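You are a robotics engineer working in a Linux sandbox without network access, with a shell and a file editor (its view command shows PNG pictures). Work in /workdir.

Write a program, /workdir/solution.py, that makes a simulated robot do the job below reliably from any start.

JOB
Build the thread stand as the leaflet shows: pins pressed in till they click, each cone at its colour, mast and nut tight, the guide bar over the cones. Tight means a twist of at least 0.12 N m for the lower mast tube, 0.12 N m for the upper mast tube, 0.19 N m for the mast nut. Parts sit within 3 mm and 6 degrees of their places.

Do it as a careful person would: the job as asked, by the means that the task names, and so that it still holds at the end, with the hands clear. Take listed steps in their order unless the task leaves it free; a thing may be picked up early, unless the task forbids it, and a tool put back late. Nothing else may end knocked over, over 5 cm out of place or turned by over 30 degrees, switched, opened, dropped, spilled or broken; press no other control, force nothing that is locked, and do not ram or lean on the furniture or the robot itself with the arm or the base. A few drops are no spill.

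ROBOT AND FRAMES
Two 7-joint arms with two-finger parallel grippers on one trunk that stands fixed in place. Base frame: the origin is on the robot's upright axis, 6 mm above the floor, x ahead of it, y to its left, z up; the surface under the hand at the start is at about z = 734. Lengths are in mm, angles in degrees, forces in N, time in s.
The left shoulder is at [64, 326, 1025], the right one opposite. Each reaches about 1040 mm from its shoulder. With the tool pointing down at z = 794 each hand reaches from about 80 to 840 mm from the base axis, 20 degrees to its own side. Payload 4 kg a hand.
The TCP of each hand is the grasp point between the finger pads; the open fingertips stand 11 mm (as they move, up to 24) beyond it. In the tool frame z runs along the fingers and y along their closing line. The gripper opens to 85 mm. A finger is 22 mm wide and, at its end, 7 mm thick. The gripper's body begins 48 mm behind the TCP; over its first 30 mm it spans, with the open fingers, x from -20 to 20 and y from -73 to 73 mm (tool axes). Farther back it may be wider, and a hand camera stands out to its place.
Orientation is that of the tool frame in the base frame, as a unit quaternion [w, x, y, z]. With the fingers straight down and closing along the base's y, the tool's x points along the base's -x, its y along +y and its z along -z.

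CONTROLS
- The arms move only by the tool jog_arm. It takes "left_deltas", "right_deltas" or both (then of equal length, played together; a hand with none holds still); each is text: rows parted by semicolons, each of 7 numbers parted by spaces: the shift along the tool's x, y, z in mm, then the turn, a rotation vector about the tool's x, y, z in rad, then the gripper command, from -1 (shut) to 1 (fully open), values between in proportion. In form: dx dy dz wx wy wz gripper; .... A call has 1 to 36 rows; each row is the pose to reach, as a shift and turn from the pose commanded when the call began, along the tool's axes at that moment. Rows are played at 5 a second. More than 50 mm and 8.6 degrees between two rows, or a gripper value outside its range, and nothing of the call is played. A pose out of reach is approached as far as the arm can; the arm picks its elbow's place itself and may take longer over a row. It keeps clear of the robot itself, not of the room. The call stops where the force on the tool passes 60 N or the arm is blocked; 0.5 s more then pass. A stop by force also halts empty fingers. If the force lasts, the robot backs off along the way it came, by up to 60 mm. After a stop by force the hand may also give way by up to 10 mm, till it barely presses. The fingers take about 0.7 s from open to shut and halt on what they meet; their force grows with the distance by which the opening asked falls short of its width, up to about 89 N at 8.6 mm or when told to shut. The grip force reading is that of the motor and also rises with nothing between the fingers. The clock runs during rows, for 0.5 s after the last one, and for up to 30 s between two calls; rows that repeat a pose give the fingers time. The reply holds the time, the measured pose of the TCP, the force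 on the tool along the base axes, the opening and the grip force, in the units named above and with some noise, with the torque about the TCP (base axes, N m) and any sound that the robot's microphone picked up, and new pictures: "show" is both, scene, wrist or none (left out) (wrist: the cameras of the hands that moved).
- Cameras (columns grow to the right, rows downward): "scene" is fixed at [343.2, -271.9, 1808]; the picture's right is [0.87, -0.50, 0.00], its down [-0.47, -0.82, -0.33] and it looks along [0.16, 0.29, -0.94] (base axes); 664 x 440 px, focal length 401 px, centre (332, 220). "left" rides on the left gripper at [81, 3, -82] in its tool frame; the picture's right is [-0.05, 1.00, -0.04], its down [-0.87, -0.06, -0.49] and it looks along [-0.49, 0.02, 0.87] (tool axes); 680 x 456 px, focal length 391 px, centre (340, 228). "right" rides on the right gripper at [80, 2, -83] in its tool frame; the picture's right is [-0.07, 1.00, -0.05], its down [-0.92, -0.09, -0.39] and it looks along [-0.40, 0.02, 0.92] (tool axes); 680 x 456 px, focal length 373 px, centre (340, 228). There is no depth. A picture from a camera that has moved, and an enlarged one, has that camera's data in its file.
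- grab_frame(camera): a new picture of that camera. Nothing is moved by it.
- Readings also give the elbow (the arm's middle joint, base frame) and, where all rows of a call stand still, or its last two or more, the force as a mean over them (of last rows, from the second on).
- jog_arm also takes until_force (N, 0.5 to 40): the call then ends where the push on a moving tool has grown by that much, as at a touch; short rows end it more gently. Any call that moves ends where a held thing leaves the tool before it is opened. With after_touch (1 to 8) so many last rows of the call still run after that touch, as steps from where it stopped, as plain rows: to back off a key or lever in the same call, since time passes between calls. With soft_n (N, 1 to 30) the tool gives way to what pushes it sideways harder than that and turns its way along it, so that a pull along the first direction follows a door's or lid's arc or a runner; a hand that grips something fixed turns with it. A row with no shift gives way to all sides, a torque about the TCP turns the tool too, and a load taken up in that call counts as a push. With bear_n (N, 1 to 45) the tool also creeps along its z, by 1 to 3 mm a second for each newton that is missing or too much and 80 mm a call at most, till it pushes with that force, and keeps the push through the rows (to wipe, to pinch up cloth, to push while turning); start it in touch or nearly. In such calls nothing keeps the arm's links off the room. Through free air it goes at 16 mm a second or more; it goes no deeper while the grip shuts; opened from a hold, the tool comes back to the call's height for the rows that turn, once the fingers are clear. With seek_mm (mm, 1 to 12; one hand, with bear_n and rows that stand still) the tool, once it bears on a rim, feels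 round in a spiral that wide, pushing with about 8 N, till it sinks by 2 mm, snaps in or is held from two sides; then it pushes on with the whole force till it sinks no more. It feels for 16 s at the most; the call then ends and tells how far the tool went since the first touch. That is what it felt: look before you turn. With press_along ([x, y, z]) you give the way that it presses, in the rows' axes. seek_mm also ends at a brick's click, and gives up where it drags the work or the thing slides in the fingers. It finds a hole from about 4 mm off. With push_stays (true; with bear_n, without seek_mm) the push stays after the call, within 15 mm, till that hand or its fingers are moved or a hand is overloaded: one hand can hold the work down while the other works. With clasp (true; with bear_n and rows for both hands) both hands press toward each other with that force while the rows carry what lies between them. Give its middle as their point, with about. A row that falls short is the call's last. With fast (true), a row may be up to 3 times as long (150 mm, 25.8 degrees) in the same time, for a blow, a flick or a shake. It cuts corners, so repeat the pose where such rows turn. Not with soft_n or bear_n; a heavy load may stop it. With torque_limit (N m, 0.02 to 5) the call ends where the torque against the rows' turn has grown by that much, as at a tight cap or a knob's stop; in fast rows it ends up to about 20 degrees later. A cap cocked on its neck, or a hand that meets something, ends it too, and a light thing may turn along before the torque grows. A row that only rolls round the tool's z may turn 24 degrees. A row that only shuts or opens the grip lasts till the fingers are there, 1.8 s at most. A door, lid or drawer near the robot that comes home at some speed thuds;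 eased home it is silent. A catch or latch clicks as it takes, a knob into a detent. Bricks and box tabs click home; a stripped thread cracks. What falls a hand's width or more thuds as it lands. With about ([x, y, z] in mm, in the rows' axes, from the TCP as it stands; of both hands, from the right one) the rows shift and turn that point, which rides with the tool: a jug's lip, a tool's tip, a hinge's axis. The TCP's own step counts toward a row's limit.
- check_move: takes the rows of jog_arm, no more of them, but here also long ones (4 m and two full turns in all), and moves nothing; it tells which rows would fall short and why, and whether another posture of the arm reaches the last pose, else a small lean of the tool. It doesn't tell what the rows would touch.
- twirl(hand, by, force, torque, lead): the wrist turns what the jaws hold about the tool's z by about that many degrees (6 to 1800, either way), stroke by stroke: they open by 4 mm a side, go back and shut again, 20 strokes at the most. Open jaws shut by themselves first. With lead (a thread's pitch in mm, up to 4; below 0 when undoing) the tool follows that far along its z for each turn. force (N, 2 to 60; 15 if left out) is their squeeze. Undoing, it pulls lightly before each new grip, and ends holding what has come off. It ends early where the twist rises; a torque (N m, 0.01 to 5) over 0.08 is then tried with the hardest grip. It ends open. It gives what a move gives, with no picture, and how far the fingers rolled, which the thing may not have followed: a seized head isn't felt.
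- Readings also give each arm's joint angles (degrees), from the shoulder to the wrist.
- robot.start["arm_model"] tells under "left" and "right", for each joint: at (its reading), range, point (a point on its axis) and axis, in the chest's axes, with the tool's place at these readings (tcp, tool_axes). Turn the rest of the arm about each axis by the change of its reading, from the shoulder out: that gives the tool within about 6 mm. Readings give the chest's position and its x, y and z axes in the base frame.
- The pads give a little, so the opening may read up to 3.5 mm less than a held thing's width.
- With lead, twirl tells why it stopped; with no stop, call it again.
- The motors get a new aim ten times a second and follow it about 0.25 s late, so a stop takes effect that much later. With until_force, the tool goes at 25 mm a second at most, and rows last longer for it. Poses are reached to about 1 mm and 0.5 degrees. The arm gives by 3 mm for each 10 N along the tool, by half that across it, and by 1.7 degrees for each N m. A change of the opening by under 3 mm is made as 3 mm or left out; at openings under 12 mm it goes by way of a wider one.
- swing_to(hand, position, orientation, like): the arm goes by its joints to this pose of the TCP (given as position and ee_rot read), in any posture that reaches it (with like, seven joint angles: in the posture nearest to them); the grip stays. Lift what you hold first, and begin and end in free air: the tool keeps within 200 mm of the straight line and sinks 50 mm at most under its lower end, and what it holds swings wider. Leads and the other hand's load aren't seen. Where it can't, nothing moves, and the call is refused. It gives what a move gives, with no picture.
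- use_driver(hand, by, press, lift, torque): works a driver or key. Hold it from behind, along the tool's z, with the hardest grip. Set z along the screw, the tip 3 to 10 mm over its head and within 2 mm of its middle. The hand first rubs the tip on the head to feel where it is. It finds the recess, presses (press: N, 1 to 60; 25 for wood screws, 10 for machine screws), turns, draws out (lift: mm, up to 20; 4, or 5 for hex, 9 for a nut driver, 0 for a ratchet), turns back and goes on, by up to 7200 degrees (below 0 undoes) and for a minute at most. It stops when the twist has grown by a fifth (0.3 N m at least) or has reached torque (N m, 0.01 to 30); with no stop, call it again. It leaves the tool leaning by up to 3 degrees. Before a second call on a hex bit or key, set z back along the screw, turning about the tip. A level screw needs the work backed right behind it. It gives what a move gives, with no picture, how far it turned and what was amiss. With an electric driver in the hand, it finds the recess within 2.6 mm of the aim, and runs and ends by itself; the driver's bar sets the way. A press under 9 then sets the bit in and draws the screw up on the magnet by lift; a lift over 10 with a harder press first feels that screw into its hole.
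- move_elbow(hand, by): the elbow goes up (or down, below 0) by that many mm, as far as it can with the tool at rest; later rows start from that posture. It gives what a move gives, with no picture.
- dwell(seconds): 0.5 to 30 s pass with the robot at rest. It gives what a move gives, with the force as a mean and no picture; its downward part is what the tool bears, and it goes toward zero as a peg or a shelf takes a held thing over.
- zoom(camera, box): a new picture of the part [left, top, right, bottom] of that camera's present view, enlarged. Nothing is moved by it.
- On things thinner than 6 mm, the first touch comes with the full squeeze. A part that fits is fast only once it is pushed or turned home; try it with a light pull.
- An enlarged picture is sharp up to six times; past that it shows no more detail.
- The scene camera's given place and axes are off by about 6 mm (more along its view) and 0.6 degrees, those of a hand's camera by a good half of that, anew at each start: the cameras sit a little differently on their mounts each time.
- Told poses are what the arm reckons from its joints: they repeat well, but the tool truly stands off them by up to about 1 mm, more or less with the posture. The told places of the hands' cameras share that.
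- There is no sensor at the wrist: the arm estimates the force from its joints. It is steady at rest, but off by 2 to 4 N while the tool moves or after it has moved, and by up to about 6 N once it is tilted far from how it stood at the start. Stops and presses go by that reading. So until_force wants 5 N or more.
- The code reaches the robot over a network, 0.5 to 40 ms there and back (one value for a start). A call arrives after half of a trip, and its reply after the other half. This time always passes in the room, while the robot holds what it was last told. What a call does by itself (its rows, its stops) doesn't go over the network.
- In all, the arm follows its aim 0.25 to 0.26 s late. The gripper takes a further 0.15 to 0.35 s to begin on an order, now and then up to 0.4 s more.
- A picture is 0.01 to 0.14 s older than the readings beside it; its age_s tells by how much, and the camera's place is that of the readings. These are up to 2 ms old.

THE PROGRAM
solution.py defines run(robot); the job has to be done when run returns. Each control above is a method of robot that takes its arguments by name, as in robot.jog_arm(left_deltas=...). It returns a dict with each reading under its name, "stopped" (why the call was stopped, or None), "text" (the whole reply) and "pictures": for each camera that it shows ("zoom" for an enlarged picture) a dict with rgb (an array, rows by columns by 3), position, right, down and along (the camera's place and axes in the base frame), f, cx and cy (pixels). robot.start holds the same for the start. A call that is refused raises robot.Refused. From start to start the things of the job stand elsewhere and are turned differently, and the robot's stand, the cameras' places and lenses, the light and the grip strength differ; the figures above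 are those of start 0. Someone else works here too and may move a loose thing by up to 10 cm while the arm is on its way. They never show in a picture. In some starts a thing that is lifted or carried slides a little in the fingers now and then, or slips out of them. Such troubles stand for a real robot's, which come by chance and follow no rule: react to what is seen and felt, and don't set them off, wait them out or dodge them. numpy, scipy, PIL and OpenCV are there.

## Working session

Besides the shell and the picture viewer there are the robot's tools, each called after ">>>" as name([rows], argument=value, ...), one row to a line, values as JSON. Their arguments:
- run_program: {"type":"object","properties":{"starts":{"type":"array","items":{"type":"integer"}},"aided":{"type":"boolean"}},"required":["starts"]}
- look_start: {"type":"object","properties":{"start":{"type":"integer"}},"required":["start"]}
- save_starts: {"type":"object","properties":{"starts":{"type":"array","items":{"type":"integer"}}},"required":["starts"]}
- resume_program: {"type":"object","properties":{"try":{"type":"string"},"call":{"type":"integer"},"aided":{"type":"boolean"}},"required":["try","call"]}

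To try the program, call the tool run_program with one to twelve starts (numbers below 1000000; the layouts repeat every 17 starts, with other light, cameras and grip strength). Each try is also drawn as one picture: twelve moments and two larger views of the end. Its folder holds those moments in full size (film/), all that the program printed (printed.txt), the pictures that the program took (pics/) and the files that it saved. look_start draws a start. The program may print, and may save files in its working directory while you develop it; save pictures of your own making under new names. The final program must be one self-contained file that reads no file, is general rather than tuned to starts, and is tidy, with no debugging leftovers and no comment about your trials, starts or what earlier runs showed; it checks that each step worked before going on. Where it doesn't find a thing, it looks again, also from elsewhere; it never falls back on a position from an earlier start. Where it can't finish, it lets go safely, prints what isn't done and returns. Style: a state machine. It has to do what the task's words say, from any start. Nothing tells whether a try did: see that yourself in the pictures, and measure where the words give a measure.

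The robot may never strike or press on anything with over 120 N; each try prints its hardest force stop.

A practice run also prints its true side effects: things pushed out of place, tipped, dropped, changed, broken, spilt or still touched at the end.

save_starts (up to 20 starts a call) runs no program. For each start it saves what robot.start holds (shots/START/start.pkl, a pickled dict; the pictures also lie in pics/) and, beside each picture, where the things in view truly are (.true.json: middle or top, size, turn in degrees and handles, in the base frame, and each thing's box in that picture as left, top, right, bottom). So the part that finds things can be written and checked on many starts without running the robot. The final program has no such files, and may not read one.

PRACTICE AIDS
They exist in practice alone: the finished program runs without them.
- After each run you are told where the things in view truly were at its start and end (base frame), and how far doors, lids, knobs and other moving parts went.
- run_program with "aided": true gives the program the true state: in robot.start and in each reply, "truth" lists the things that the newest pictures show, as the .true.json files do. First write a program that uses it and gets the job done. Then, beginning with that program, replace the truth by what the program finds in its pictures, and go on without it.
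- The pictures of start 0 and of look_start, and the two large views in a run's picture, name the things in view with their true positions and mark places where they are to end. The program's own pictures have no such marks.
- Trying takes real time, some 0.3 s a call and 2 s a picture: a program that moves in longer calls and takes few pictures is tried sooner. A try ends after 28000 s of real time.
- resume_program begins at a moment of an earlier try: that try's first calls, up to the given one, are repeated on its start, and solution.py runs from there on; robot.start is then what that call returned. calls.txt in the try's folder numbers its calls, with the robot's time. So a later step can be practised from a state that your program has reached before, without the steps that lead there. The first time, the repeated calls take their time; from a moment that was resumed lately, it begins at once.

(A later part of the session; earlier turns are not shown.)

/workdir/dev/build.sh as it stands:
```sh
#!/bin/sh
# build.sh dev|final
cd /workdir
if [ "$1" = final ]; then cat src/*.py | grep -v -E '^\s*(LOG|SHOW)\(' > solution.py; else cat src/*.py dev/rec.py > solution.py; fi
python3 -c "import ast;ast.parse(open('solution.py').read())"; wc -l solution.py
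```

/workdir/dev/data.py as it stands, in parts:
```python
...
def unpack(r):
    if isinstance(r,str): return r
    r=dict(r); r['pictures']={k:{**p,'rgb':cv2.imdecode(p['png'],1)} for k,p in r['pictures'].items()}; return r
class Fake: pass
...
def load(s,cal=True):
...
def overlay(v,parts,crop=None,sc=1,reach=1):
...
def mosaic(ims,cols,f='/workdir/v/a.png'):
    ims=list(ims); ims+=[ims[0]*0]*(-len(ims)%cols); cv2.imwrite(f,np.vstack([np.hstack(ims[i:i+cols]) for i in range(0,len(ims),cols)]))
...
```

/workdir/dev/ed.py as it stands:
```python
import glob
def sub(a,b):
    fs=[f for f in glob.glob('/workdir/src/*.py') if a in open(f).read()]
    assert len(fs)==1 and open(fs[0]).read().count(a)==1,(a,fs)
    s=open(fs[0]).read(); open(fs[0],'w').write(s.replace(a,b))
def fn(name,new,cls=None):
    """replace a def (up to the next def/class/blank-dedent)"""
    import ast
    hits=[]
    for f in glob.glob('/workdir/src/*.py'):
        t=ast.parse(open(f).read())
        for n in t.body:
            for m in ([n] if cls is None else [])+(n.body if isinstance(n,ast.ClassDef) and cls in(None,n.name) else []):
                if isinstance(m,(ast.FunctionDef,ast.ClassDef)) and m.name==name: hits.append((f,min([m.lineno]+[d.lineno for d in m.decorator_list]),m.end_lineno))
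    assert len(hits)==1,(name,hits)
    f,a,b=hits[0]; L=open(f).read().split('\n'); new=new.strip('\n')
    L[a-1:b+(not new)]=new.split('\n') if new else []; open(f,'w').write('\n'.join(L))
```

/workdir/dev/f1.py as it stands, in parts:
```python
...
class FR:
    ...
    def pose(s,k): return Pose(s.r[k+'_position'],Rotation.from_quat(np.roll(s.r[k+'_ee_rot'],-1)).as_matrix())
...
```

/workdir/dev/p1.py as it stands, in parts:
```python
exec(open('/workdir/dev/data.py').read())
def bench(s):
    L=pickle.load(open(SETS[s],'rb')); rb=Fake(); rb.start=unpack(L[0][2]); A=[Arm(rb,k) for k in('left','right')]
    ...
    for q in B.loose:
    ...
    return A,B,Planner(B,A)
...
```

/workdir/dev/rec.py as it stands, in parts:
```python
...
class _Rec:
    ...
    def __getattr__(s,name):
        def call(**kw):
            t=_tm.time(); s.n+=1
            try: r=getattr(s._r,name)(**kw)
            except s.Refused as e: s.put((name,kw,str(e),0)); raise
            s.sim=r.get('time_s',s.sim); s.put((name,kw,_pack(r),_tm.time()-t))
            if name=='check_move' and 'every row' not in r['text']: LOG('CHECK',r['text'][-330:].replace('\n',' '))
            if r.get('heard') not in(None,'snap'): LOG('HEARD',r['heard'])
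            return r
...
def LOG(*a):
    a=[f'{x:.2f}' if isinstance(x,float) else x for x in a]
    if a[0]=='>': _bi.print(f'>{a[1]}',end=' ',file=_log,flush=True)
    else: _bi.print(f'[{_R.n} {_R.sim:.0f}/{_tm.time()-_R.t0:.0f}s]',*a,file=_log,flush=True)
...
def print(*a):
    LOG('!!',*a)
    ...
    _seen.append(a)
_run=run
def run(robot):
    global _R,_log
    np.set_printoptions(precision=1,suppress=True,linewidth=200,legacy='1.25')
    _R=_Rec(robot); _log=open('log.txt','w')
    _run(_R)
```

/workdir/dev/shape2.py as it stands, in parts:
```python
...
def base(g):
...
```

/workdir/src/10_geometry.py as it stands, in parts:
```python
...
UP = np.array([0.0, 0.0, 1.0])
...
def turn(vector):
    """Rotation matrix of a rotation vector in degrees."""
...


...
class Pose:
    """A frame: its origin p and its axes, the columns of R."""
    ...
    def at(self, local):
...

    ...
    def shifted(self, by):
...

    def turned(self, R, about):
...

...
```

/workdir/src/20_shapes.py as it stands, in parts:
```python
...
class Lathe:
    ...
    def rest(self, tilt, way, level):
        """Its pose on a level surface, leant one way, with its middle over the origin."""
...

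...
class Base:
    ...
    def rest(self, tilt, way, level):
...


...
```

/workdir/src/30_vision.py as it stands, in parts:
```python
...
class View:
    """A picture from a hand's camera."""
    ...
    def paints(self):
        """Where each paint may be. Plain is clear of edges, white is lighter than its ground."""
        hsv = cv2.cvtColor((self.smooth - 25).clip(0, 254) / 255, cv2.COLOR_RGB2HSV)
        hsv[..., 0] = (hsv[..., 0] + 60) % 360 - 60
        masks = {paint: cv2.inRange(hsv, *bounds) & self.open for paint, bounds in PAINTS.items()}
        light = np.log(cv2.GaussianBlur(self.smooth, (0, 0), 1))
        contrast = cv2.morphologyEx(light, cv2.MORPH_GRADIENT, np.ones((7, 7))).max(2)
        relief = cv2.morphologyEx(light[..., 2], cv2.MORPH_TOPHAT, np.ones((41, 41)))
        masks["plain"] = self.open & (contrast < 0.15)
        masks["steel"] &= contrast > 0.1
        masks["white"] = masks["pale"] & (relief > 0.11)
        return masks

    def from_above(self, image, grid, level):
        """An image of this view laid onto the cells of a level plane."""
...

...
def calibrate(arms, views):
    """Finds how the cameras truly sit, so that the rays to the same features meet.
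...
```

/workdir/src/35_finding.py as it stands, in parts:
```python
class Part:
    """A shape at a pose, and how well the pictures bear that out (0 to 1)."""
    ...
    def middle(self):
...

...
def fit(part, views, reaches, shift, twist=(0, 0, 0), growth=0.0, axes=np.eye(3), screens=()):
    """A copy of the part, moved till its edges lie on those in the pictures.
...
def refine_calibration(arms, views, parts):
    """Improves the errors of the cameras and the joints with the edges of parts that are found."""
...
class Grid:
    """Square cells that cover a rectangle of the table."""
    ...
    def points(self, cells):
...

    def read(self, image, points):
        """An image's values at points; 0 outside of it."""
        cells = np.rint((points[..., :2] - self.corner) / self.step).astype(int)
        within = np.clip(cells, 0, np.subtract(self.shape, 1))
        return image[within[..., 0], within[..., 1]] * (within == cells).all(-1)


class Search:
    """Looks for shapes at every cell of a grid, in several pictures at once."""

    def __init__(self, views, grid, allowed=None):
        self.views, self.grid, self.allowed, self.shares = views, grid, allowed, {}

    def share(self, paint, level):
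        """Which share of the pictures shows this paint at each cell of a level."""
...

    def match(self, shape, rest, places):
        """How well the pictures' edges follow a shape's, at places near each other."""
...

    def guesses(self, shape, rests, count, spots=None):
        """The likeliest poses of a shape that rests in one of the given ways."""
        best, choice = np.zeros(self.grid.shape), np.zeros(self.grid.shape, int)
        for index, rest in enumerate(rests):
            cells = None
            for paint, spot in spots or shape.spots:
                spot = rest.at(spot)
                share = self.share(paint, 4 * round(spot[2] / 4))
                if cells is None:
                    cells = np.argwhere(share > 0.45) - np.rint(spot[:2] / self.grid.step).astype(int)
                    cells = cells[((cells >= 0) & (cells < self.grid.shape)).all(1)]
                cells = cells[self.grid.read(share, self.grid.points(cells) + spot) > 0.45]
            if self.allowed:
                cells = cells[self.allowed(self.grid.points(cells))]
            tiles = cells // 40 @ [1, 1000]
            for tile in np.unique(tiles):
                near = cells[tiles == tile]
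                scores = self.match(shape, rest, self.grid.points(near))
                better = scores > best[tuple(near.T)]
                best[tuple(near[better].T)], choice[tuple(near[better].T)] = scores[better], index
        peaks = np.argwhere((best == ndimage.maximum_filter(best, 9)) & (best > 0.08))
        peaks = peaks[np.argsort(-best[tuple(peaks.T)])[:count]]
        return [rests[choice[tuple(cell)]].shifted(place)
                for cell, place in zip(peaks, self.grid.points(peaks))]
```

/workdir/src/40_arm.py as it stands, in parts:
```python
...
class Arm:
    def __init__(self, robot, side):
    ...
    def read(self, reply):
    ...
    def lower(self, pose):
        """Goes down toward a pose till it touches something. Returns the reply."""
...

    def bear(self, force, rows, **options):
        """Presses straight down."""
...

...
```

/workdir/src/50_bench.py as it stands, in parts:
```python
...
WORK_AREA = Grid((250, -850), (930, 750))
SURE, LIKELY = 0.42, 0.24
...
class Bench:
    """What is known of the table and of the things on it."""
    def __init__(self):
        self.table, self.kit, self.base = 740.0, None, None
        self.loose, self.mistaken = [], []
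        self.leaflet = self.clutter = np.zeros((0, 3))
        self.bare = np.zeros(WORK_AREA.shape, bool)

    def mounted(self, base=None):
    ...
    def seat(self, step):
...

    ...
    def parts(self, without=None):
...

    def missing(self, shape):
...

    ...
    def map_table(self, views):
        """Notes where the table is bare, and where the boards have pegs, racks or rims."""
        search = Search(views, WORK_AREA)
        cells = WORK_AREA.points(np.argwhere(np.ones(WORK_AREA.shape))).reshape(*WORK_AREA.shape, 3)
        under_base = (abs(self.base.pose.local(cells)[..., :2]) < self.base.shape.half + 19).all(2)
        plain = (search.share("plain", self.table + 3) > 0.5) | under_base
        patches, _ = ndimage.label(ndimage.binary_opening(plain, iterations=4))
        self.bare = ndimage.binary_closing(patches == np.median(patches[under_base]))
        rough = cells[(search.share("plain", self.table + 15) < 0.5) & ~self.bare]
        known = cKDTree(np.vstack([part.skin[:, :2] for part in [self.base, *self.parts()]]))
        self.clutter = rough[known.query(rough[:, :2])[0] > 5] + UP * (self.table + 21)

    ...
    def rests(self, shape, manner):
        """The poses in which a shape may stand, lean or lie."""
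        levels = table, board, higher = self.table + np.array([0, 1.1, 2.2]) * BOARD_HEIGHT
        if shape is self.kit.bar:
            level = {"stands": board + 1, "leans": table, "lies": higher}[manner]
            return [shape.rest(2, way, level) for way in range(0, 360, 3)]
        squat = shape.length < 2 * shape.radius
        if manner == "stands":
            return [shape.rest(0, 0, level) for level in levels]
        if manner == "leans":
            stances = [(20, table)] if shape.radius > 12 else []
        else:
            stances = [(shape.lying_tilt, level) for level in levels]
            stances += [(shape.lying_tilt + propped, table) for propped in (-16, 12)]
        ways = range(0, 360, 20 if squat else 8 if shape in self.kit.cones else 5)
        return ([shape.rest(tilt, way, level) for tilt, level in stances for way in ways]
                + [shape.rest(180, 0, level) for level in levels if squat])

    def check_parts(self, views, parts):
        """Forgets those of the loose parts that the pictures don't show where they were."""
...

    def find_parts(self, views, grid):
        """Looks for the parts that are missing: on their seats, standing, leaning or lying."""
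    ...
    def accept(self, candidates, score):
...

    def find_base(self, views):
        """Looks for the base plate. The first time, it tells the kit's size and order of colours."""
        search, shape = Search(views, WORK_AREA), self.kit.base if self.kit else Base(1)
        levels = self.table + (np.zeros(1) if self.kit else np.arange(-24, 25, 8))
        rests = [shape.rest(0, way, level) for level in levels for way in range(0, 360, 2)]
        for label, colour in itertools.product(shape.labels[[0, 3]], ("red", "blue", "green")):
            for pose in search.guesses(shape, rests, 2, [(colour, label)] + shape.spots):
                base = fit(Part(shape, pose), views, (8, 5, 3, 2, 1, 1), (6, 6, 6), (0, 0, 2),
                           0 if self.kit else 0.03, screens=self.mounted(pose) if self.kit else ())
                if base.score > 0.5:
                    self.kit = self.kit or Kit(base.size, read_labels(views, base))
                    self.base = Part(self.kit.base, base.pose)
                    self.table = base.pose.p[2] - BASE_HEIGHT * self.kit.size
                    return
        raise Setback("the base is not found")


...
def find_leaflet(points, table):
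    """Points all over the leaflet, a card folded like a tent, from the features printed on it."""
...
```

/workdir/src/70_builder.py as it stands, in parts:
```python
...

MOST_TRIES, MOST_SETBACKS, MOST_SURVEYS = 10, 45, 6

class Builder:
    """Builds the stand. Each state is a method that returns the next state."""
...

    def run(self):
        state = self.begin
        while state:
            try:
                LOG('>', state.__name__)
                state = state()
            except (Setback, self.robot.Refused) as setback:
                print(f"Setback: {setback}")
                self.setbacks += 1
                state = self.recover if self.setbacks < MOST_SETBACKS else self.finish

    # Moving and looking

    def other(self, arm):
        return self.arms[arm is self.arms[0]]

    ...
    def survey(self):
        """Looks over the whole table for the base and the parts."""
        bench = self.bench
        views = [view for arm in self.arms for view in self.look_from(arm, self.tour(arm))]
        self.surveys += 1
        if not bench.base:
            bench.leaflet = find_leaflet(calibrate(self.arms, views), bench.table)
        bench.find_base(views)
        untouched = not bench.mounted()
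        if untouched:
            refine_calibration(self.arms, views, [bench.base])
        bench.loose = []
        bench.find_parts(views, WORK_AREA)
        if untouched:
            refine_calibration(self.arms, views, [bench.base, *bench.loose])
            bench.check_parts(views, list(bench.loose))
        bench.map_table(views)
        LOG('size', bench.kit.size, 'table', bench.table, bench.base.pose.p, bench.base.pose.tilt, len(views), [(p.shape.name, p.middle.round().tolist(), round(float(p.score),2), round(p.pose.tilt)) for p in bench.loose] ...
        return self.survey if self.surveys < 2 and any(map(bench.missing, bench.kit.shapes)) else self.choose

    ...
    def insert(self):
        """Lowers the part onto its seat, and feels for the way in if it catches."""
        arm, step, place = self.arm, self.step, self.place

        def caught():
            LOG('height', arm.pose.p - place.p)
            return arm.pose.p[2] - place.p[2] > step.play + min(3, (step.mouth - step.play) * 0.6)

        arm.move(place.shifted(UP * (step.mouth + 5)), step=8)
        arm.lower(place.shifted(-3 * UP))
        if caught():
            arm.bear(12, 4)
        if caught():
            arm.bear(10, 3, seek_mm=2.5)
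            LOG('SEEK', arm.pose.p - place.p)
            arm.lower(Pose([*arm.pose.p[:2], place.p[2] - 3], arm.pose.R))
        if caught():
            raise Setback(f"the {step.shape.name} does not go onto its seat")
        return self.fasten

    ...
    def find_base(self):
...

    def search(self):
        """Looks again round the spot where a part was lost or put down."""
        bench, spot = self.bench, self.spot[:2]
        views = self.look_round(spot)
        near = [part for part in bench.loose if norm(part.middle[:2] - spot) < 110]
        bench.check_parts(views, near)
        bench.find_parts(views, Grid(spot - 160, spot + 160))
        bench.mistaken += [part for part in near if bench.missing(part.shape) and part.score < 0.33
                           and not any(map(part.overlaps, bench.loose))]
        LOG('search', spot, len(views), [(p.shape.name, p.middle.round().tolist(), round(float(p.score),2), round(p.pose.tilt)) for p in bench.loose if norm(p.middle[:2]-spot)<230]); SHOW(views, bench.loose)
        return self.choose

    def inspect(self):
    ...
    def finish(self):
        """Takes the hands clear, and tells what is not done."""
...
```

```bash
cd /workdir && python3 - <<'EOF'
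s=open('dev/rec.py').read()
s=s.replace("            t=_tm.time(); s.n+=1\n","            t=_tm.time(); s.n+=1\n            if s.n>1500 or t-s.t0>3300: raise RuntimeError('dev guard')\n")
s=s.replace("    if a[0]=='>': _bi","    if a[0]=='>' and a[1] in('recover','choose','search','inspect'): _dump(a[1])\n    if a[0]=='>': _bi")
s=s.replace("_run=run\n","""def _dump(tag):
    b=_B; keep=b.robot; b.robot=None
    for a in b.arms: a.robot=None
    class P(_pk.Pickler):
        def persistent_id(s,o):
            if isinstance(o,type) and globals().get(o.__name__) is o: return o.__name__
            if isinstance(o,View): return 'None'
    try: P(open(f'state{_R.n:04d}_{tag}.pkl','wb')).dump(b)
    except Exception as e: _bi.print('dump',repr(e),file=_log)
    b.robot=keep
    for a in b.arms: a.robot=keep
""")
s=s.replace("    global _R,_log","    global _R,_log,_B").replace("    _run(_R)","    _B=Builder(_R); _B.run()")
open('dev/rec.py','w').write(s)
s=open('dev/data.py').read()
s+='''
def LOG(*a): print(*a)
def SHOW(*a): pass
def calls(run):
    f=open(glob.glob(f'/workdir/runs/{run}')[0]+'/calls.pks','rb'); L=[]
    while True:
        try: L.append(pickle.load(f))
        except Exception: return L
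def views_of(L,A,a,b):
    V=[]
    for i,(n,kw,r,t) in enumerate(L[:b+1]):
        if isinstance(r,str): continue
        if 'left_position' in r and i>=a-40:
            for x in A: x.read(r)
        if n in('grab_frame','zoom') and i>=a and kw['camera']!='scene': x=A[kw['camera']=='right']; V.append(View(x,list(unpack(r)['pictures'].values())[0])); V[-1].n=i
    return V
def state(run,n):
    class U(pickle.Unpickler):
        def persistent_load(s,k): return globals().get(k)
    return U(open(sorted(glob.glob(f'/workdir/runs/{run}/state{n:04d}*'))[0],'rb')).load()
'''
open('dev/data.py','w').write(s)
EOF
cat > dev/u1.py <<'EOF'
exec(open('/workdir/dev/data.py').read())
L=calls('019_start15'); rb=Fake(); rb.start=unpack(L[0][2]); A=[Arm(rb,k) for k in('left','right')]
V=views_of(L,A,0,77); B=Bench(); B.leaflet=find_leaflet(calibrate(A,V),B.table); B.find_base(V); refine_calibration(A,V,[B.base]); B.find_parts(V,WORK_AREA); refine_calibration(A,V,[B.base,*B.loose]); B.check_parts(V,list(B.loose)); B.map_table(V)
pickle.dump((A,B),open('dev/u15.pkl','wb'))
EOF
timeout 300 python3 dev/u1.py; cat > dev/u2.py <<'EOF'
exec(open('/workdir/dev/data.py').read())
L=calls('019_start15'); A,B=pickle.load(open('dev/u15.pkl','rb')); V=views_of(L,A,110,120); V0=views_of(L,A,0,77); k=B.kit
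spot=np.array([665.8,95.5]); S=Search(V,Grid(spot-160,spot+160),B.vacant); t=time.time()
G=S.guesses(k.pin,B.rests(k.pin,'lies'),25); print(time.time()-t); out=[]
for g in G:
    p=fit(Part(k.pin,g),V,(6,3,2,1.5,1,1),[6]*3,[6]*3); q=fit(p,V0,(1,),[.5]*3,[.5]*3); out.append(p)
    print(Part(k.pin,g).middle,S.match(k.pin,Pose(g.p*[0,0,1],g.R),(g.p*[1,1,0])[None]),p.middle,p.pose.axis,round(p.score,2),round(q.score,2))
c=np.array([700,99,763.])
for way in (-42,138):
    g=k.pin.rest(93,way,758).shifted(c*[1,1,0]); p=fit(Part(k.pin,g),V,(6,3,2,1.5,1,1),[6]*3,[6]*3); g=p.pose; print(p.middle,p.pose.axis,p.score,S.match(k.pin,Pose(g.p*[0,0,1],g.R),(g.p*[1,1,0])[None]),[S.grid.read(S.share('steel',764),g.at(s)) for _,s in k.pin.spots]); out.append(p)
mosaic([overlay(v,[p],(c,60),330) for p in out[-2:] for v in V],4)
EOF
timeout 300 python3 dev/u2.py
```

```text
14.658037424087524
[695.8   99.5  752.91] [0.34] [695.55  98.73 755.4 ] [ 0.78 -0.58 -0.24] 0.22 0.03
[675.8  237.5  746.39] [0.3] [675.39 236.72 745.3 ] [-0.15 -0.99 -0.  ] 0.09 0.07
[673.8  223.5  746.39] [0.31] [673.39 224.04 745.41] [-0.16 -0.99  0.  ] 0.18 0.15
[567.8  203.5  746.29] [0.3] [564.82 204.04 744.74] [ 0.99 -0.15  0.  ] 0.1 0.06
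[527.8  209.5  746.29] [0.28] [527.8  210.18 748.6 ] [ 0.99 -0.15 -0.01] 0.08 0.06
[539.8  207.5  746.29] [0.27] [539.66 208.37 748.58] [ 0.99 -0.15  0.  ] 0.08 0.06
[553.8  205.5  746.29] [0.29] [552.6  206.38 748.59] [-0.99  0.15 -0.  ] 0.06 0.05
[589.8  199.5  746.38] [0.28] [591.97 200.31 748.59] [-0.99  0.15  0.  ] 0.21 0.18
[599.8  191.5  746.29] [0.25] [602.32 190.7  746.85] [-0.99  0.15  0.  ] 0.11 0.1
[671.8  211.5  746.39] [0.27] [671.29 210.92 745.2 ] [0.16 0.99 0.01] 0.22 0.2
[723.8  -42.5  746.22] [0.24] [724.99 -41.48 745.31] [ 0.07  1.   -0.  ] 0.11 0.08
[601.8  129.5  755.89] [0.27] [599.75 126.31 757.77] [-0.49 -0.87 -0.  ] 0.06 0.09
[619.8  233.5  755.96] [0.27] [620.01 233.1  757.83] [-0.17 -0.99 -0.  ] 0.17 0.12
[595.8  119.5  755.89] [0.26] [593.58 115.46 757.74] [-0.5  -0.87 -0.  ] 0.07 0.09
[733.8  57.5 755.9] [0.25] [733.15  55.91 757.74] [0.07 1.   0.02] 0.08 0.07
[553.8   45.5  755.89] [0.26] [552.86  43.79 757.67] [-0.49 -0.87  0.  ] 0.09 0.1
[719.8 -32.5 755.9] [0.29] [722.58 -31.5  750.04] [0.06 1.   0.01] 0.1 0.09
[531.8    7.5  755.89] [0.26] [535.16  12.65 757.62] [0.49 0.87 0.  ] 0.09 0.09
[589.8  109.5  755.89] [0.25] [587.23 104.28 757.74] [-0.49 -0.87 -0.  ] 0.07 0.08
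[729.8  117.5  753.98] [0.26] [733.31 121.13 749.27] [-0.08  0.97  0.22] 0.11 0.08
[543.8   23.5  746.32] [0.27] [544.83  27.41 742.22] [ 0.49  0.87 -0.01] 0.07 0.05
[729.8   47.5  746.33] [0.25] [731.06  49.05 745.43] [-0.07 -1.   -0.  ] 0.21 0.09
[727.8   25.5  746.33] [0.26] [729.4   24.91 745.45] [-0.07 -1.   -0.  ] 0.12 0.12
[687.8   55.5  755.89] [0.25] [687.79  55.72 757.46] [-0.49 -0.87 -0.  ] 0.23 0.08
[693.8  117.5  755.95] [0.27] [691.43 118.97 756.33] [-0.84  0.53 -0.09] 0.25 0.17
[699.48  99.42 762.  ] [ 0.79 -0.61 -0.11] 0.3569434091635677 [0.41] [np.float32(1.0), np.float32(1.0), np.float32(1.0)]
[703.1   98.44 762.29] [-0.76  0.65 -0.01] 0.1682723192811441 [0.22] [np.float32(1.0), np.float32(1.0), np.float32(1.0)]
```

View /workdir/v/a.png

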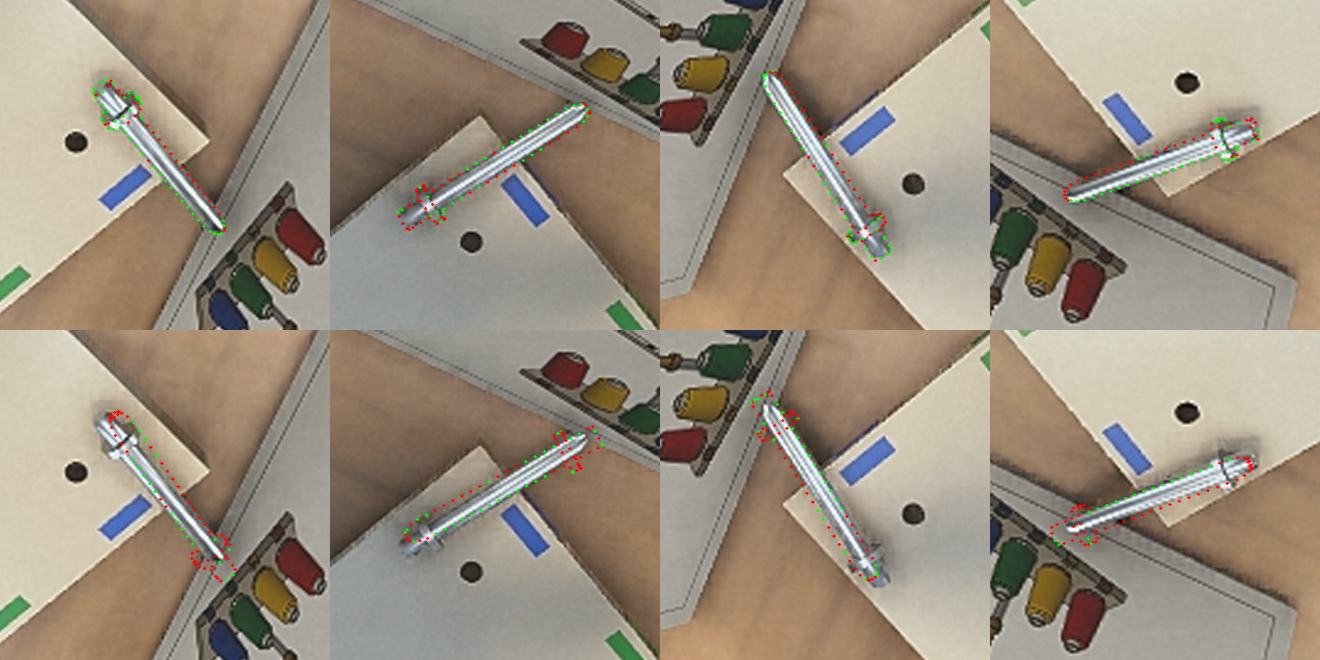

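```bash
cd /workdir && cat > dev/u3.py <<'EOF'
exec(open('/workdir/dev/data.py').read())
L=calls('019_start15'); A,B=pickle.load(open('dev/u15.pkl','rb')); V=views_of(L,A,110,120); V0=views_of(L,A,0,77); V1=views_of(L,A,155,224); k=B.kit
S0,S,S1=[Search(v,WORK_AREA) for v in(V0,V,V1)]
def rough(S,z):
    seen=sum(v.from_above(v.open,S.grid,z) for v in S.views); return (1-S.share('plain',z))*(seen>1)
Z=B.table+np.array([5,13,21])
ims=[np.dstack([rough(s,z) for z in Z]) for s in(S0,)]+[np.dstack([(rough(s,z)>.7)*(rough(s,z)-(1-S0.share('plain',z))).clip(0) for z in Z]) for s in(S,S1)]
cv2.imwrite('v/a.png',(np.vstack([i[::-1,::-1] for i in ims])*255).astype(np.uint8))
EOF
timeout 300 python3 dev/u3.py
```

```text
(no output)
```

View /workdir/v/a.png

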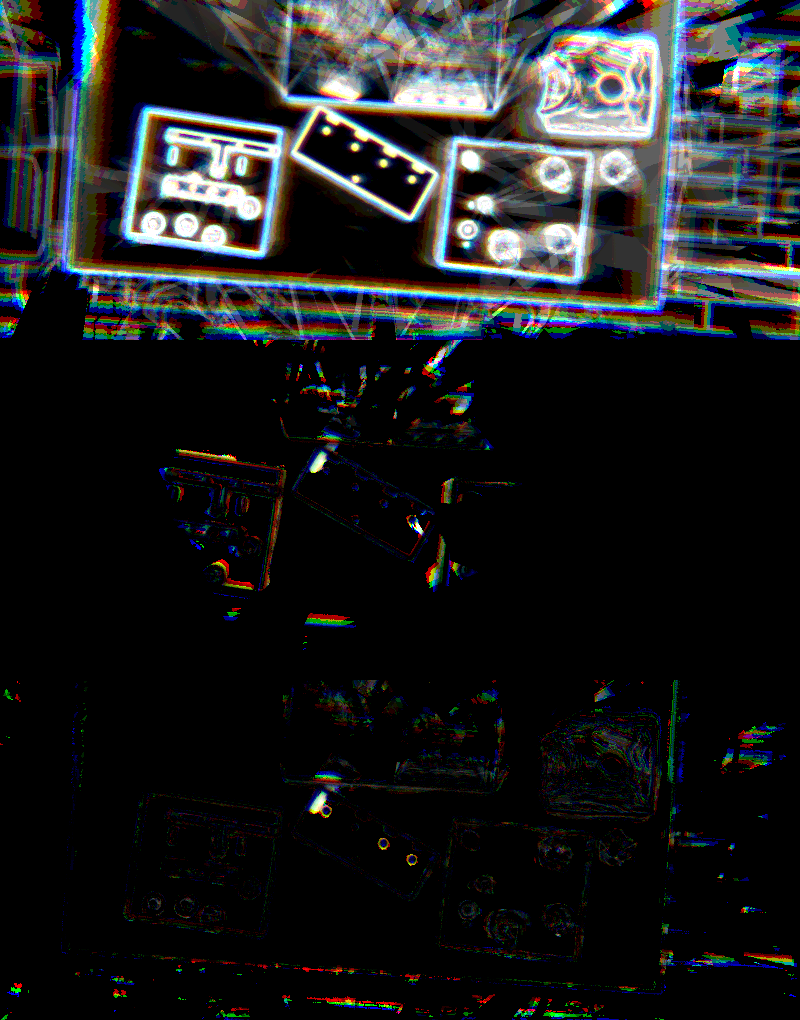

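```bash
cd /workdir && python3 - <<'EOF'
exec(open('/workdir/dev/ed.py').read())
sub('''    def guesses(self, shape, rests, count, spots=None):
        """The likeliest poses of a shape that rests in one of the given ways."""
''','''    def polish(self, shape, pose):
        """The pose near the given one in which the shape matches best."""
        shifts = np.mgrid[-4.5:5:1.5, -4.5:5:1.5, -7.5:8:2.5].reshape(3, -1).T
        dice, best = np.random.default_rng(0), -1
        for spread in (0, 0, *np.geomspace(9, 1, 50)):
            trial = pose.turned(turn(dice.normal(0, spread, 3)), pose.at(shape.middle))
            scores = self.match(shape, trial, shifts)
            if scores.max() > best:
                best, pose = scores.max(), trial.shifted(shifts[scores.argmax()])
        return pose

    def guesses(self, shape, rests, count, spots, allowed=None):
        """The likeliest poses of a shape that rests in one of the given ways."""
''')
sub('''    def __init__(self, views, grid, allowed=None):
        self.views, self.grid, self.allowed, self.shares = views, grid, allowed, {}
''','''    def __init__(self, views, grid):
        self.views, self.grid, self.shares = views, grid, {}
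''')
sub('''            if self.allowed:
                cells = cells[self.allowed(self.grid.points(cells))]
''','''            if allowed is not None:
                cells = cells[allowed[tuple(cells.T)]]
''')
sub('''        masks["plain"] = self.open & (contrast < 0.15)
''','''        masks["plain"], masks["rough"] = self.open & (contrast < 0.15), self.open & (contrast > 0.15)
''')
fn('vacant','''
    def roughness(self, search):
        return np.array([search.share("rough", self.table + height) for height in (5, 13, 21)])

    def changed(self, search):
        """The cells near which something has come to lie since the table was first seen."""
        now = self.roughness(search)
        news = ((now > 0.7) * (now - self.first_roughness)).clip(0).mean(0)
        return ndimage.maximum_filter(ndimage.gaussian_filter(news, 1.5), 31) > 0.25
''')
fn('find_parts','''
    def find_parts(self, views, around=None, anywhere=False):
        """Looks for the parts that are missing: on their seats, standing, leaning or lying."""
        kit, search, candidates = self.kit, Search(views, WORK_AREA), []
        for step in kit.steps:
            if step.tries and not step.done:
                part = Part(step.shape, self.seat(step).shifted(UP * step.play / 2))
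                candidates.append(fit(part, views, (4, 3, 2, 1, 1), (1, 1, 3), (2, 2, 4)))
        self.accept(candidates, SURE)
        area = True if around is None else WORK_AREA.near([around], 190)
        changed = anywhere or self.changed(search)
        for manner, shape in itertools.product(("stands", "leans", "lies"), kit.shapes):
            if not self.missing(shape):
                continue
            allowed = area & ~WORK_AREA.near([part.middle for part in self.parts()], 10)
            cap = [("pale", UP * 81 * kit.size)] * (manner == "lies" and shape in kit.cones)
            poses = search.guesses(shape, self.rests(shape, manner), self.missing(shape) + 4,
                                   shape.spots + cap, allowed & (manner == "stands" or changed))
            if manner == "lies" and shape is not kit.bar:
                poses += [pose.turned(turn(180 * pose.R[:, 0]), pose.at(shape.middle)) for pose in poses]
            if manner != "stands":
                poses = [search.polish(shape, pose) for pose in poses]
            candidates += [fit(Part(shape, pose), views, (2, 3, 2, 1.5, 1, 1), (2, 2, 2), (2, 2, 2),
                               screens=self.parts()) for pose in poses]
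            LOG(manner, shape.name, [(c.middle.round().tolist(), round(c.pose.tilt), round(float(c.score), 2)) for c in candidates if c.shape is shape]) if not anywhere else 0
            faint = shape in (kit.pin, kit.lower) and anywhere
            self.accept([part for part in candidates if part.shape is shape], LIKELY if faint else SURE)
        self.accept(candidates, LIKELY)
''')
sub('''    def read(self, image, points):
''','''    def near(self, points, distance):
        """The cells that lie within a distance of any of the points."""
        cells = np.zeros(self.shape, np.uint8)
        for point in points:
            row, column = np.rint((point[:2] - self.corner) / self.step).astype(int).tolist()
            cv2.circle(cells, (column, row), round(distance / self.step), 1, -1)
        return cells > 0

    def read(self, image, points):
''')
sub('''        self.bare = np.zeros(WORK_AREA.shape, bool)
''','''        self.bare = self.first_roughness = None
''')
sub('''        cells = WORK_AREA.points(np.argwhere(np.ones''','''        if self.first_roughness is None:
            self.first_roughness = self.roughness(search)
        cells = WORK_AREA.points(np.argwhere(np.ones''')
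sub('''                    self.base = Part(self.kit.base, base.pose)
''','''                    self.base, base.shape, base.size = base, self.kit.base, 1.0
''')
sub('''        bench.find_parts(views, WORK_AREA)
''','''        bench.find_parts(views, anywhere=not self.step or self.surveys == MOST_SURVEYS)
''')
sub('''        bench.find_parts(views, Grid(spot - 160, spot + 160))
''','''        bench.find_parts(views, around=spot)
''')
sub('''; SHOW(views, bench.loose)
        return self.choose
''','''; SHOW(views, bench.loose)
        return self.survey if self.surveys < 3 and any(map(bench.missing, bench.kit.shapes)) else self.choose
''')
sub("MOST_TRIES, MOST_SETBACKS, MOST_SURVEYS = 10, 45, 6","MOST_STATES, MOST_TRIES, MOST_SETBACKS, MOST_SURVEYS = 500, 8, 25, 5")
fn('run','''
    def run(self):
        state = self.begin
        for _ in range(MOST_STATES):
            if state == self.finish or self.setbacks > MOST_SETBACKS:
                break
            try:
                LOG('>', state.__name__)
                state = state()
            except (Setback, self.robot.Refused) as setback:
                print(f"Setback: {setback}")
                self.setbacks += 1
                state = self.recover
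        self.finish()
''','Builder')
sub("ways = range(0, 360, 20 if squat else 8 if shape in self.kit.cones else 5)","ways = range(0, 360, 20 if squat else 8)")
EOF
sed -i 's/B.find_parts(V,WORK_AREA)/B.find_parts(V,anywhere=True)/' dev/u1.py; timeout 300 python3 dev/u1.py; cat > dev/u2.py <<'EOF'
exec(open('/workdir/dev/data.py').read())
L=calls('019_start15')
for a,b,ar in((110,120,np.array([666,95.])),(155,224,None)):
    A,B=pickle.load(open('dev/u15.pkl','rb')); V=views_of(L,A,a,b); k=B.kit
    for s in k.steps[:1 if b==120 else 4]:
        B.loose.remove([p for p in B.loose if p.shape is k.pin][0]); s.done=s is not k.steps[2]
    if b==120: B.loose.remove([p for p in B.loose if p.shape is k.pin][0])
    t=time.time(); B.find_parts(V,around=ar); print(time.time()-t,B.loose[-1].middle,B.loose[-1].pose.axis)
EOF
timeout 400 python3 dev/u2.py
```

```text
stands pin [([732.0, -52.0, 780.0], 1, 0.2), ([743.0, 47.0, 790.0], 1, 0.2), ([747.0, 62.0, 791.0], 2, 0.21), ([734.0, -67.0, 801.0], 1, 0.21), ([758.0, 64.0, 778.0], 1, 0.24)]
leans pin [([732.0, -52.0, 780.0], 1, 0.2), ([743.0, 47.0, 790.0], 1, 0.2), ([747.0, 62.0, 791.0], 2, 0.21), ([734.0, -67.0, 801.0], 1, 0.21), ([758.0, 64.0, 778.0], 1, 0.24)]
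lies pin [([732.0, -52.0, 780.0], 1, 0.2), ([743.0, 47.0, 790.0], 1, 0.2), ([747.0, 62.0, 791.0], 2, 0.21), ([734.0, -67.0, 801.0], 1, 0.21), ([758.0, 64.0, 778.0], 1, 0.24), ([679.0, 259.0, 745.0], 91, 0.13), ([699.0, 100.0, 761.0], 98, 0.34), ([677.0, 249.0, 745.0], 90, 0.13), ([569.0, 202.0, 752.0], 90, 0.09), ([546.0, 206.0, 752.0], 90, 0.09), ([681.0, 265.0, 749.0], 90, 0.09), ([711.0, 92.0, 761.0], 86, 0.23), ([676.0, 242.0, 745.0], 90, 0.06), ([569.0, 203.0, 751.0], 87, 0.07), ([556.0, 205.0, 751.0], 86, 0.07)]
10.987663745880127 [699.46  99.98 761.08] [ 0.79 -0.59 -0.14]
stands pin [([378.0, -850.0, 780.0], 0, 0.12), ([468.0, -382.0, 780.0], 1, 0.22), ([602.0, -368.0, 780.0], 0, 0.23), ([468.0, -369.0, 788.0], 2, 0.19), ([456.0, -248.0, 788.0], 0, 0.11)]
leans pin [([378.0, -850.0, 780.0], 0, 0.12), ([468.0, -382.0, 780.0], 1, 0.22), ([602.0, -368.0, 780.0], 0, 0.23), ([468.0, -369.0, 788.0], 2, 0.19), ([456.0, -248.0, 788.0], 0, 0.11)]
lies pin [([378.0, -850.0, 780.0], 0, 0.12), ([468.0, -382.0, 780.0], 1, 0.22), ([602.0, -368.0, 780.0], 0, 0.23), ([468.0, -369.0, 788.0], 2, 0.19), ([456.0, -248.0, 788.0], 0, 0.11), ([736.0, 135.0, 746.0], 89, 0.12), ([731.0, 51.0, 746.0], 90, 0.24), ([699.0, 99.0, 764.0], 94, 0.33), ([538.0, -103.0, 758.0], 90, 0.08), ([783.0, -694.0, 753.0], 106, 0.08), ([736.0, 131.0, 746.0], 91, 0.13), ([727.0, 28.0, 750.0], 91, 0.13), ([709.0, 91.0, 763.0], 82, 0.23), ([536.0, -102.0, 758.0], 90, 0.08), ([792.0, -700.0, 745.0], 69, 0.07)]
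51.04642391204834 [699.2   99.04 763.55] [ 0.78 -0.62 -0.06]
```

```bash
cd /workdir && python3 - <<'EOF'
exec(open('/workdir/dev/ed.py').read())
sub('''        area = True if around is None else WORK_AREA.near([around], 190)
''','''        area = ~WORK_AREA.near(self.leaflet[self.leaflet[:, 2] > self.table + 25], 9)
        if around is not None:
            area &= WORK_AREA.near([around], 190)
''')
sub("for c in candidates if c.shape is shape]) if not anywhere else 0","for c in sorted(candidates,key=lambda c:-c.score) if c.shape is shape][:3]) if poses and not anywhere else 0")
sub('''            LOG('height', arm.pose.p - place.p)
''','')
sub('''        arm.lower(place.shifted(-3 * UP))
''','''        arm.lower(place.shifted(-3 * UP))
        LOG('height', arm.pose.p - place.p)
''')
sub('''            arm.bear(12, 4)
''','''            arm.bear(12, 4)
            LOG('BEAR', arm.pose.p - place.p)
''')
EOF
dev/build.sh dev
```

```text
1747 solution.py
```

>>> run_program(starts=[23,21,24])

```text
start 23: the program ran to its end; ended at 232 s after 159 calls; force stops 0; side effects: none; picture: runs/020_start23/film.png
truly, at the start (base frame, mm): thread stand base middle [547.0, -64.0, 752.0], turned 58.0 degrees; cone holder middle [471.0, 369.0, 763.0], turned -122.0 degrees; red thread cone middle [514.0, -375.0, 791.0], turned -60.0 degrees; cone holder middle [473.0, 275.0, 763.0], turned -52.0 degrees; yellow thread cone middle [546.0, -487.0, 791.0], turned -113.0 degrees; cone holder middle [457.0, 218.0, 763.0], turned -89.0 degrees; green thread cone middle [369.0, -388.0, 791.0], turned -26.0 degrees; cone holder middle [525.0, 153.0, 763.0], turned -132.0 degrees; blue thread cone middle [474.0, -477.0, 791.0], turned -43.0 degrees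; thread guide bar middle [644.0, 248.0, 755.0], turned 31.0 degrees; spool pin middle [523.0, 315.0, 786.0], turned 117.0 degrees; spool pin middle [545.0, 279.0, 788.0], turned 134.0 degrees; spool pin middle [546.0, 239.0, 788.0], turned -69.0 degrees; spool pin middle [547.0, 199.0, 788.0], turned 112.0 degrees; lower mast tube middle [567.0, -284.0, 802.0], turned -152.0 degrees; upper mast tube middle [504.0, -293.0, 810.0], turned 12.0 degrees
truly, at the end (base frame, mm): thread stand base middle [547.0, -64.0, 752.0], turned 58.0 degrees; cone holder middle [471.0, 369.0, 763.0], turned -122.0 degrees; red thread cone middle [514.0, -375.0, 791.0], turned -60.0 degrees; cone holder middle [473.0, 275.0, 763.0], turned -52.0 degrees; yellow thread cone middle [546.0, -487.0, 791.0], turned -113.0 degrees; cone holder middle [456.0, 218.0, 763.0], turned -89.0 degrees; green thread cone middle [369.0, -388.0, 791.0], turned -26.0 degrees; cone holder middle [525.0, 153.0, 763.0], turned -132.0 degrees; blue thread cone middle [474.0, -477.0, 791.0], turned -43.0 degrees; thread guide bar middle [644.0, 248.0, 755.0], turned 31.0 degrees; spool pin middle [580.0, -47.0, 784.0], turned 85.0 degrees; spool pin middle [544.0, -102.0, 784.0], turned 82.0 degrees; spool pin middle [519.0, -89.0, 762.0], turned -160.0 degrees; spool pin middle [509.0, -157.0, 784.0], turned 39.0 degrees; lower mast tube middle [567.0, -284.0, 802.0], turned -152.0 degrees; upper mast tube middle [504.0, -293.0, 810.0], turned 12.0 degrees
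[104] Setback: the left arm stopped in row 14 (left hand): the held thing left the tool; the commanded pose is now t
[157] Setback: the pin can't be taken to its place
[157] Setback: the pin can't be taken to its place
[159] Not done: pin, lower mast tube, cone holder, cone holder, cone holder, cone holder, red cone, yellow cone, gre

start 21: the program ran to its end; ended at 552 s after 286 calls; force stops 0; side effects: none; picture: runs/020_start21/film.png
truly, at the start (base frame, mm): thread stand base middle [513.0, -94.0, 753.0], turned 158.0 degrees; cone holder middle [454.0, 382.0, 763.0], turned -98.0 degrees; red thread cone middle [565.0, -333.0, 790.0], turned -71.0 degrees; cone holder middle [425.0, 297.0, 763.0], turned -20.0 degrees; yellow thread cone middle [353.0, -301.0, 781.0], turned 33.0 degrees; cone holder middle [446.0, 247.0, 763.0], turned -51.0 degrees; green thread cone middle [564.0, -442.0, 790.0], turned -5.0 degrees; cone holder middle [438.0, 134.0, 763.0], turned 94.0 degrees; blue thread cone middle [470.0, -524.0, 781.0], turned -19.0 degrees; thread guide bar middle [600.0, 274.0, 755.0], turned 114.0 degrees; spool pin middle [514.0, 331.0, 787.0], turned -43.0 degrees; spool pin middle [520.0, 294.0, 787.0], turned 39.0 degrees; spool pin middle [499.0, 271.0, 785.0], turned 81.0 degrees; spool pin middle [506.0, 203.0, 785.0], turned 38.0 degrees; lower mast tube middle [543.0, -245.0, 800.0], turned 13.0 degrees; upper mast tube middle [606.0, -276.0, 808.0], turned 146.0 degrees
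truly, at the end (base frame, mm): thread stand base middle [513.0, -94.0, 753.0], turned 158.0 degrees; cone holder middle [549.0, -90.0, 775.0], turned -150.0 degrees; red thread cone middle [565.0, -333.0, 790.0], turned -71.0 degrees; cone holder middle [506.0, 49.0, 752.0], turned -139.0 degrees; yellow thread cone middle [353.0, -301.0, 781.0], turned 33.0 degrees; cone holder middle [491.0, -68.0, 775.0], turned -163.0 degrees; green thread cone middle [564.0, -442.0, 790.0], turned -5.0 degrees; cone holder middle [606.0, -114.0, 775.0], turned 72.0 degrees; blue thread cone middle [470.0, -524.0, 781.0], turned -19.0 degrees; thread guide bar middle [600.0, 274.0, 755.0], turned 114.0 degrees; spool pin middle [491.0, -67.0, 783.0], turned -86.0 degrees; spool pin middle [433.0, -44.0, 783.0], turned -1.0 degrees; spool pin middle [549.0, -91.0, 784.0], turned 25.0 degrees; spool pin middle [606.0, -114.0, 784.0], turned -20.0 degrees; lower mast tube middle [501.0, -126.0, 808.0], turned -161.0 degrees; upper mast tube middle [606.0, -276.0, 808.0], turned 146.0 degrees
[103] Setback: the pin is not where it was
[214] Setback: the left arm stopped in row 20 (left hand): the held thing left the tool; the commanded pose is now t
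[284] Setback: the cone holder can't be taken to its place
[284] Setback: the cone holder can't be taken to its place
[286] Not done: cone holder, red cone, yellow cone, green cone, blue cone, upper mast tube, guide bar, mast nut.

start 24: the program ran to its end; ended at 1139 s after 465 calls; force stops 0; side effects: none; picture: runs/020_start24/film.png
truly, at the start (base frame, mm): thread stand base middle [636.0, 142.0, 757.0], turned -149.0 degrees; cone holder middle [580.0, 542.0, 767.0], turned -91.0 degrees; red thread cone middle [605.0, -214.0, 793.0], turned 101.0 degrees; cone holder middle [493.0, 459.0, 759.0], turned -76.0 degrees; yellow thread cone middle [723.0, -127.0, 793.0], turned 171.0 degrees; cone holder middle [560.0, 442.0, 767.0], turned -151.0 degrees; green thread cone middle [777.0, -288.0, 793.0], turned 77.0 degrees; cone holder middle [547.0, 371.0, 767.0], turned 117.0 degrees; blue thread cone middle [683.0, -306.0, 793.0], turned 156.0 degrees; thread guide bar middle [698.0, 467.0, 760.0], turned 50.0 degrees; spool pin middle [643.0, 524.0, 791.0], turned -3.0 degrees; spool pin middle [641.0, 487.0, 791.0], turned -149.0 degrees; spool pin middle [639.0, 450.0, 791.0], turned -3.0 degrees; spool pin middle [618.0, 407.0, 789.0], turned -67.0 degrees; lower mast tube middle [774.0, -91.0, 803.0], turned 133.0 degrees; upper mast tube middle [695.0, -89.0, 811.0], turned 152.0 degrees
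truly, at the end (base frame, mm): thread stand base middle [638.0, 122.0, 757.0], turned -156.0 degrees; red thread cone middle [715.0, 175.0, 808.0], turned 155.0 degrees; yellow thread cone middle [660.0, 151.0, 808.0], turned 155.0 degrees; green thread cone middle [604.0, 125.0, 808.0], turned 101.0 degrees; blue thread cone middle [548.0, 100.0, 808.0], turned -170.0 degrees; thread guide bar middle [644.0, 114.0, 954.0], turned -161.0 degrees; lower mast tube middle [652.0, 92.0, 812.0], turned -9.0 degrees; upper mast tube middle [652.0, 92.0, 913.0], turned -14.0 degrees; mast nut middle [652.0, 92.0, 969.0], turned 36.0 degrees; spool pin board middle [654.0, 467.0, 754.0], turned -93.0 degrees; thread cone board middle [702.0, -185.0, 752.0], turned -95.0 degrees
[380] Setback: the mast nut does not go onto its seat
[385] Setback: the base is not where it was
[415] Setback: the mast nut does not go onto its seat
[465] The thread stand is built.
```

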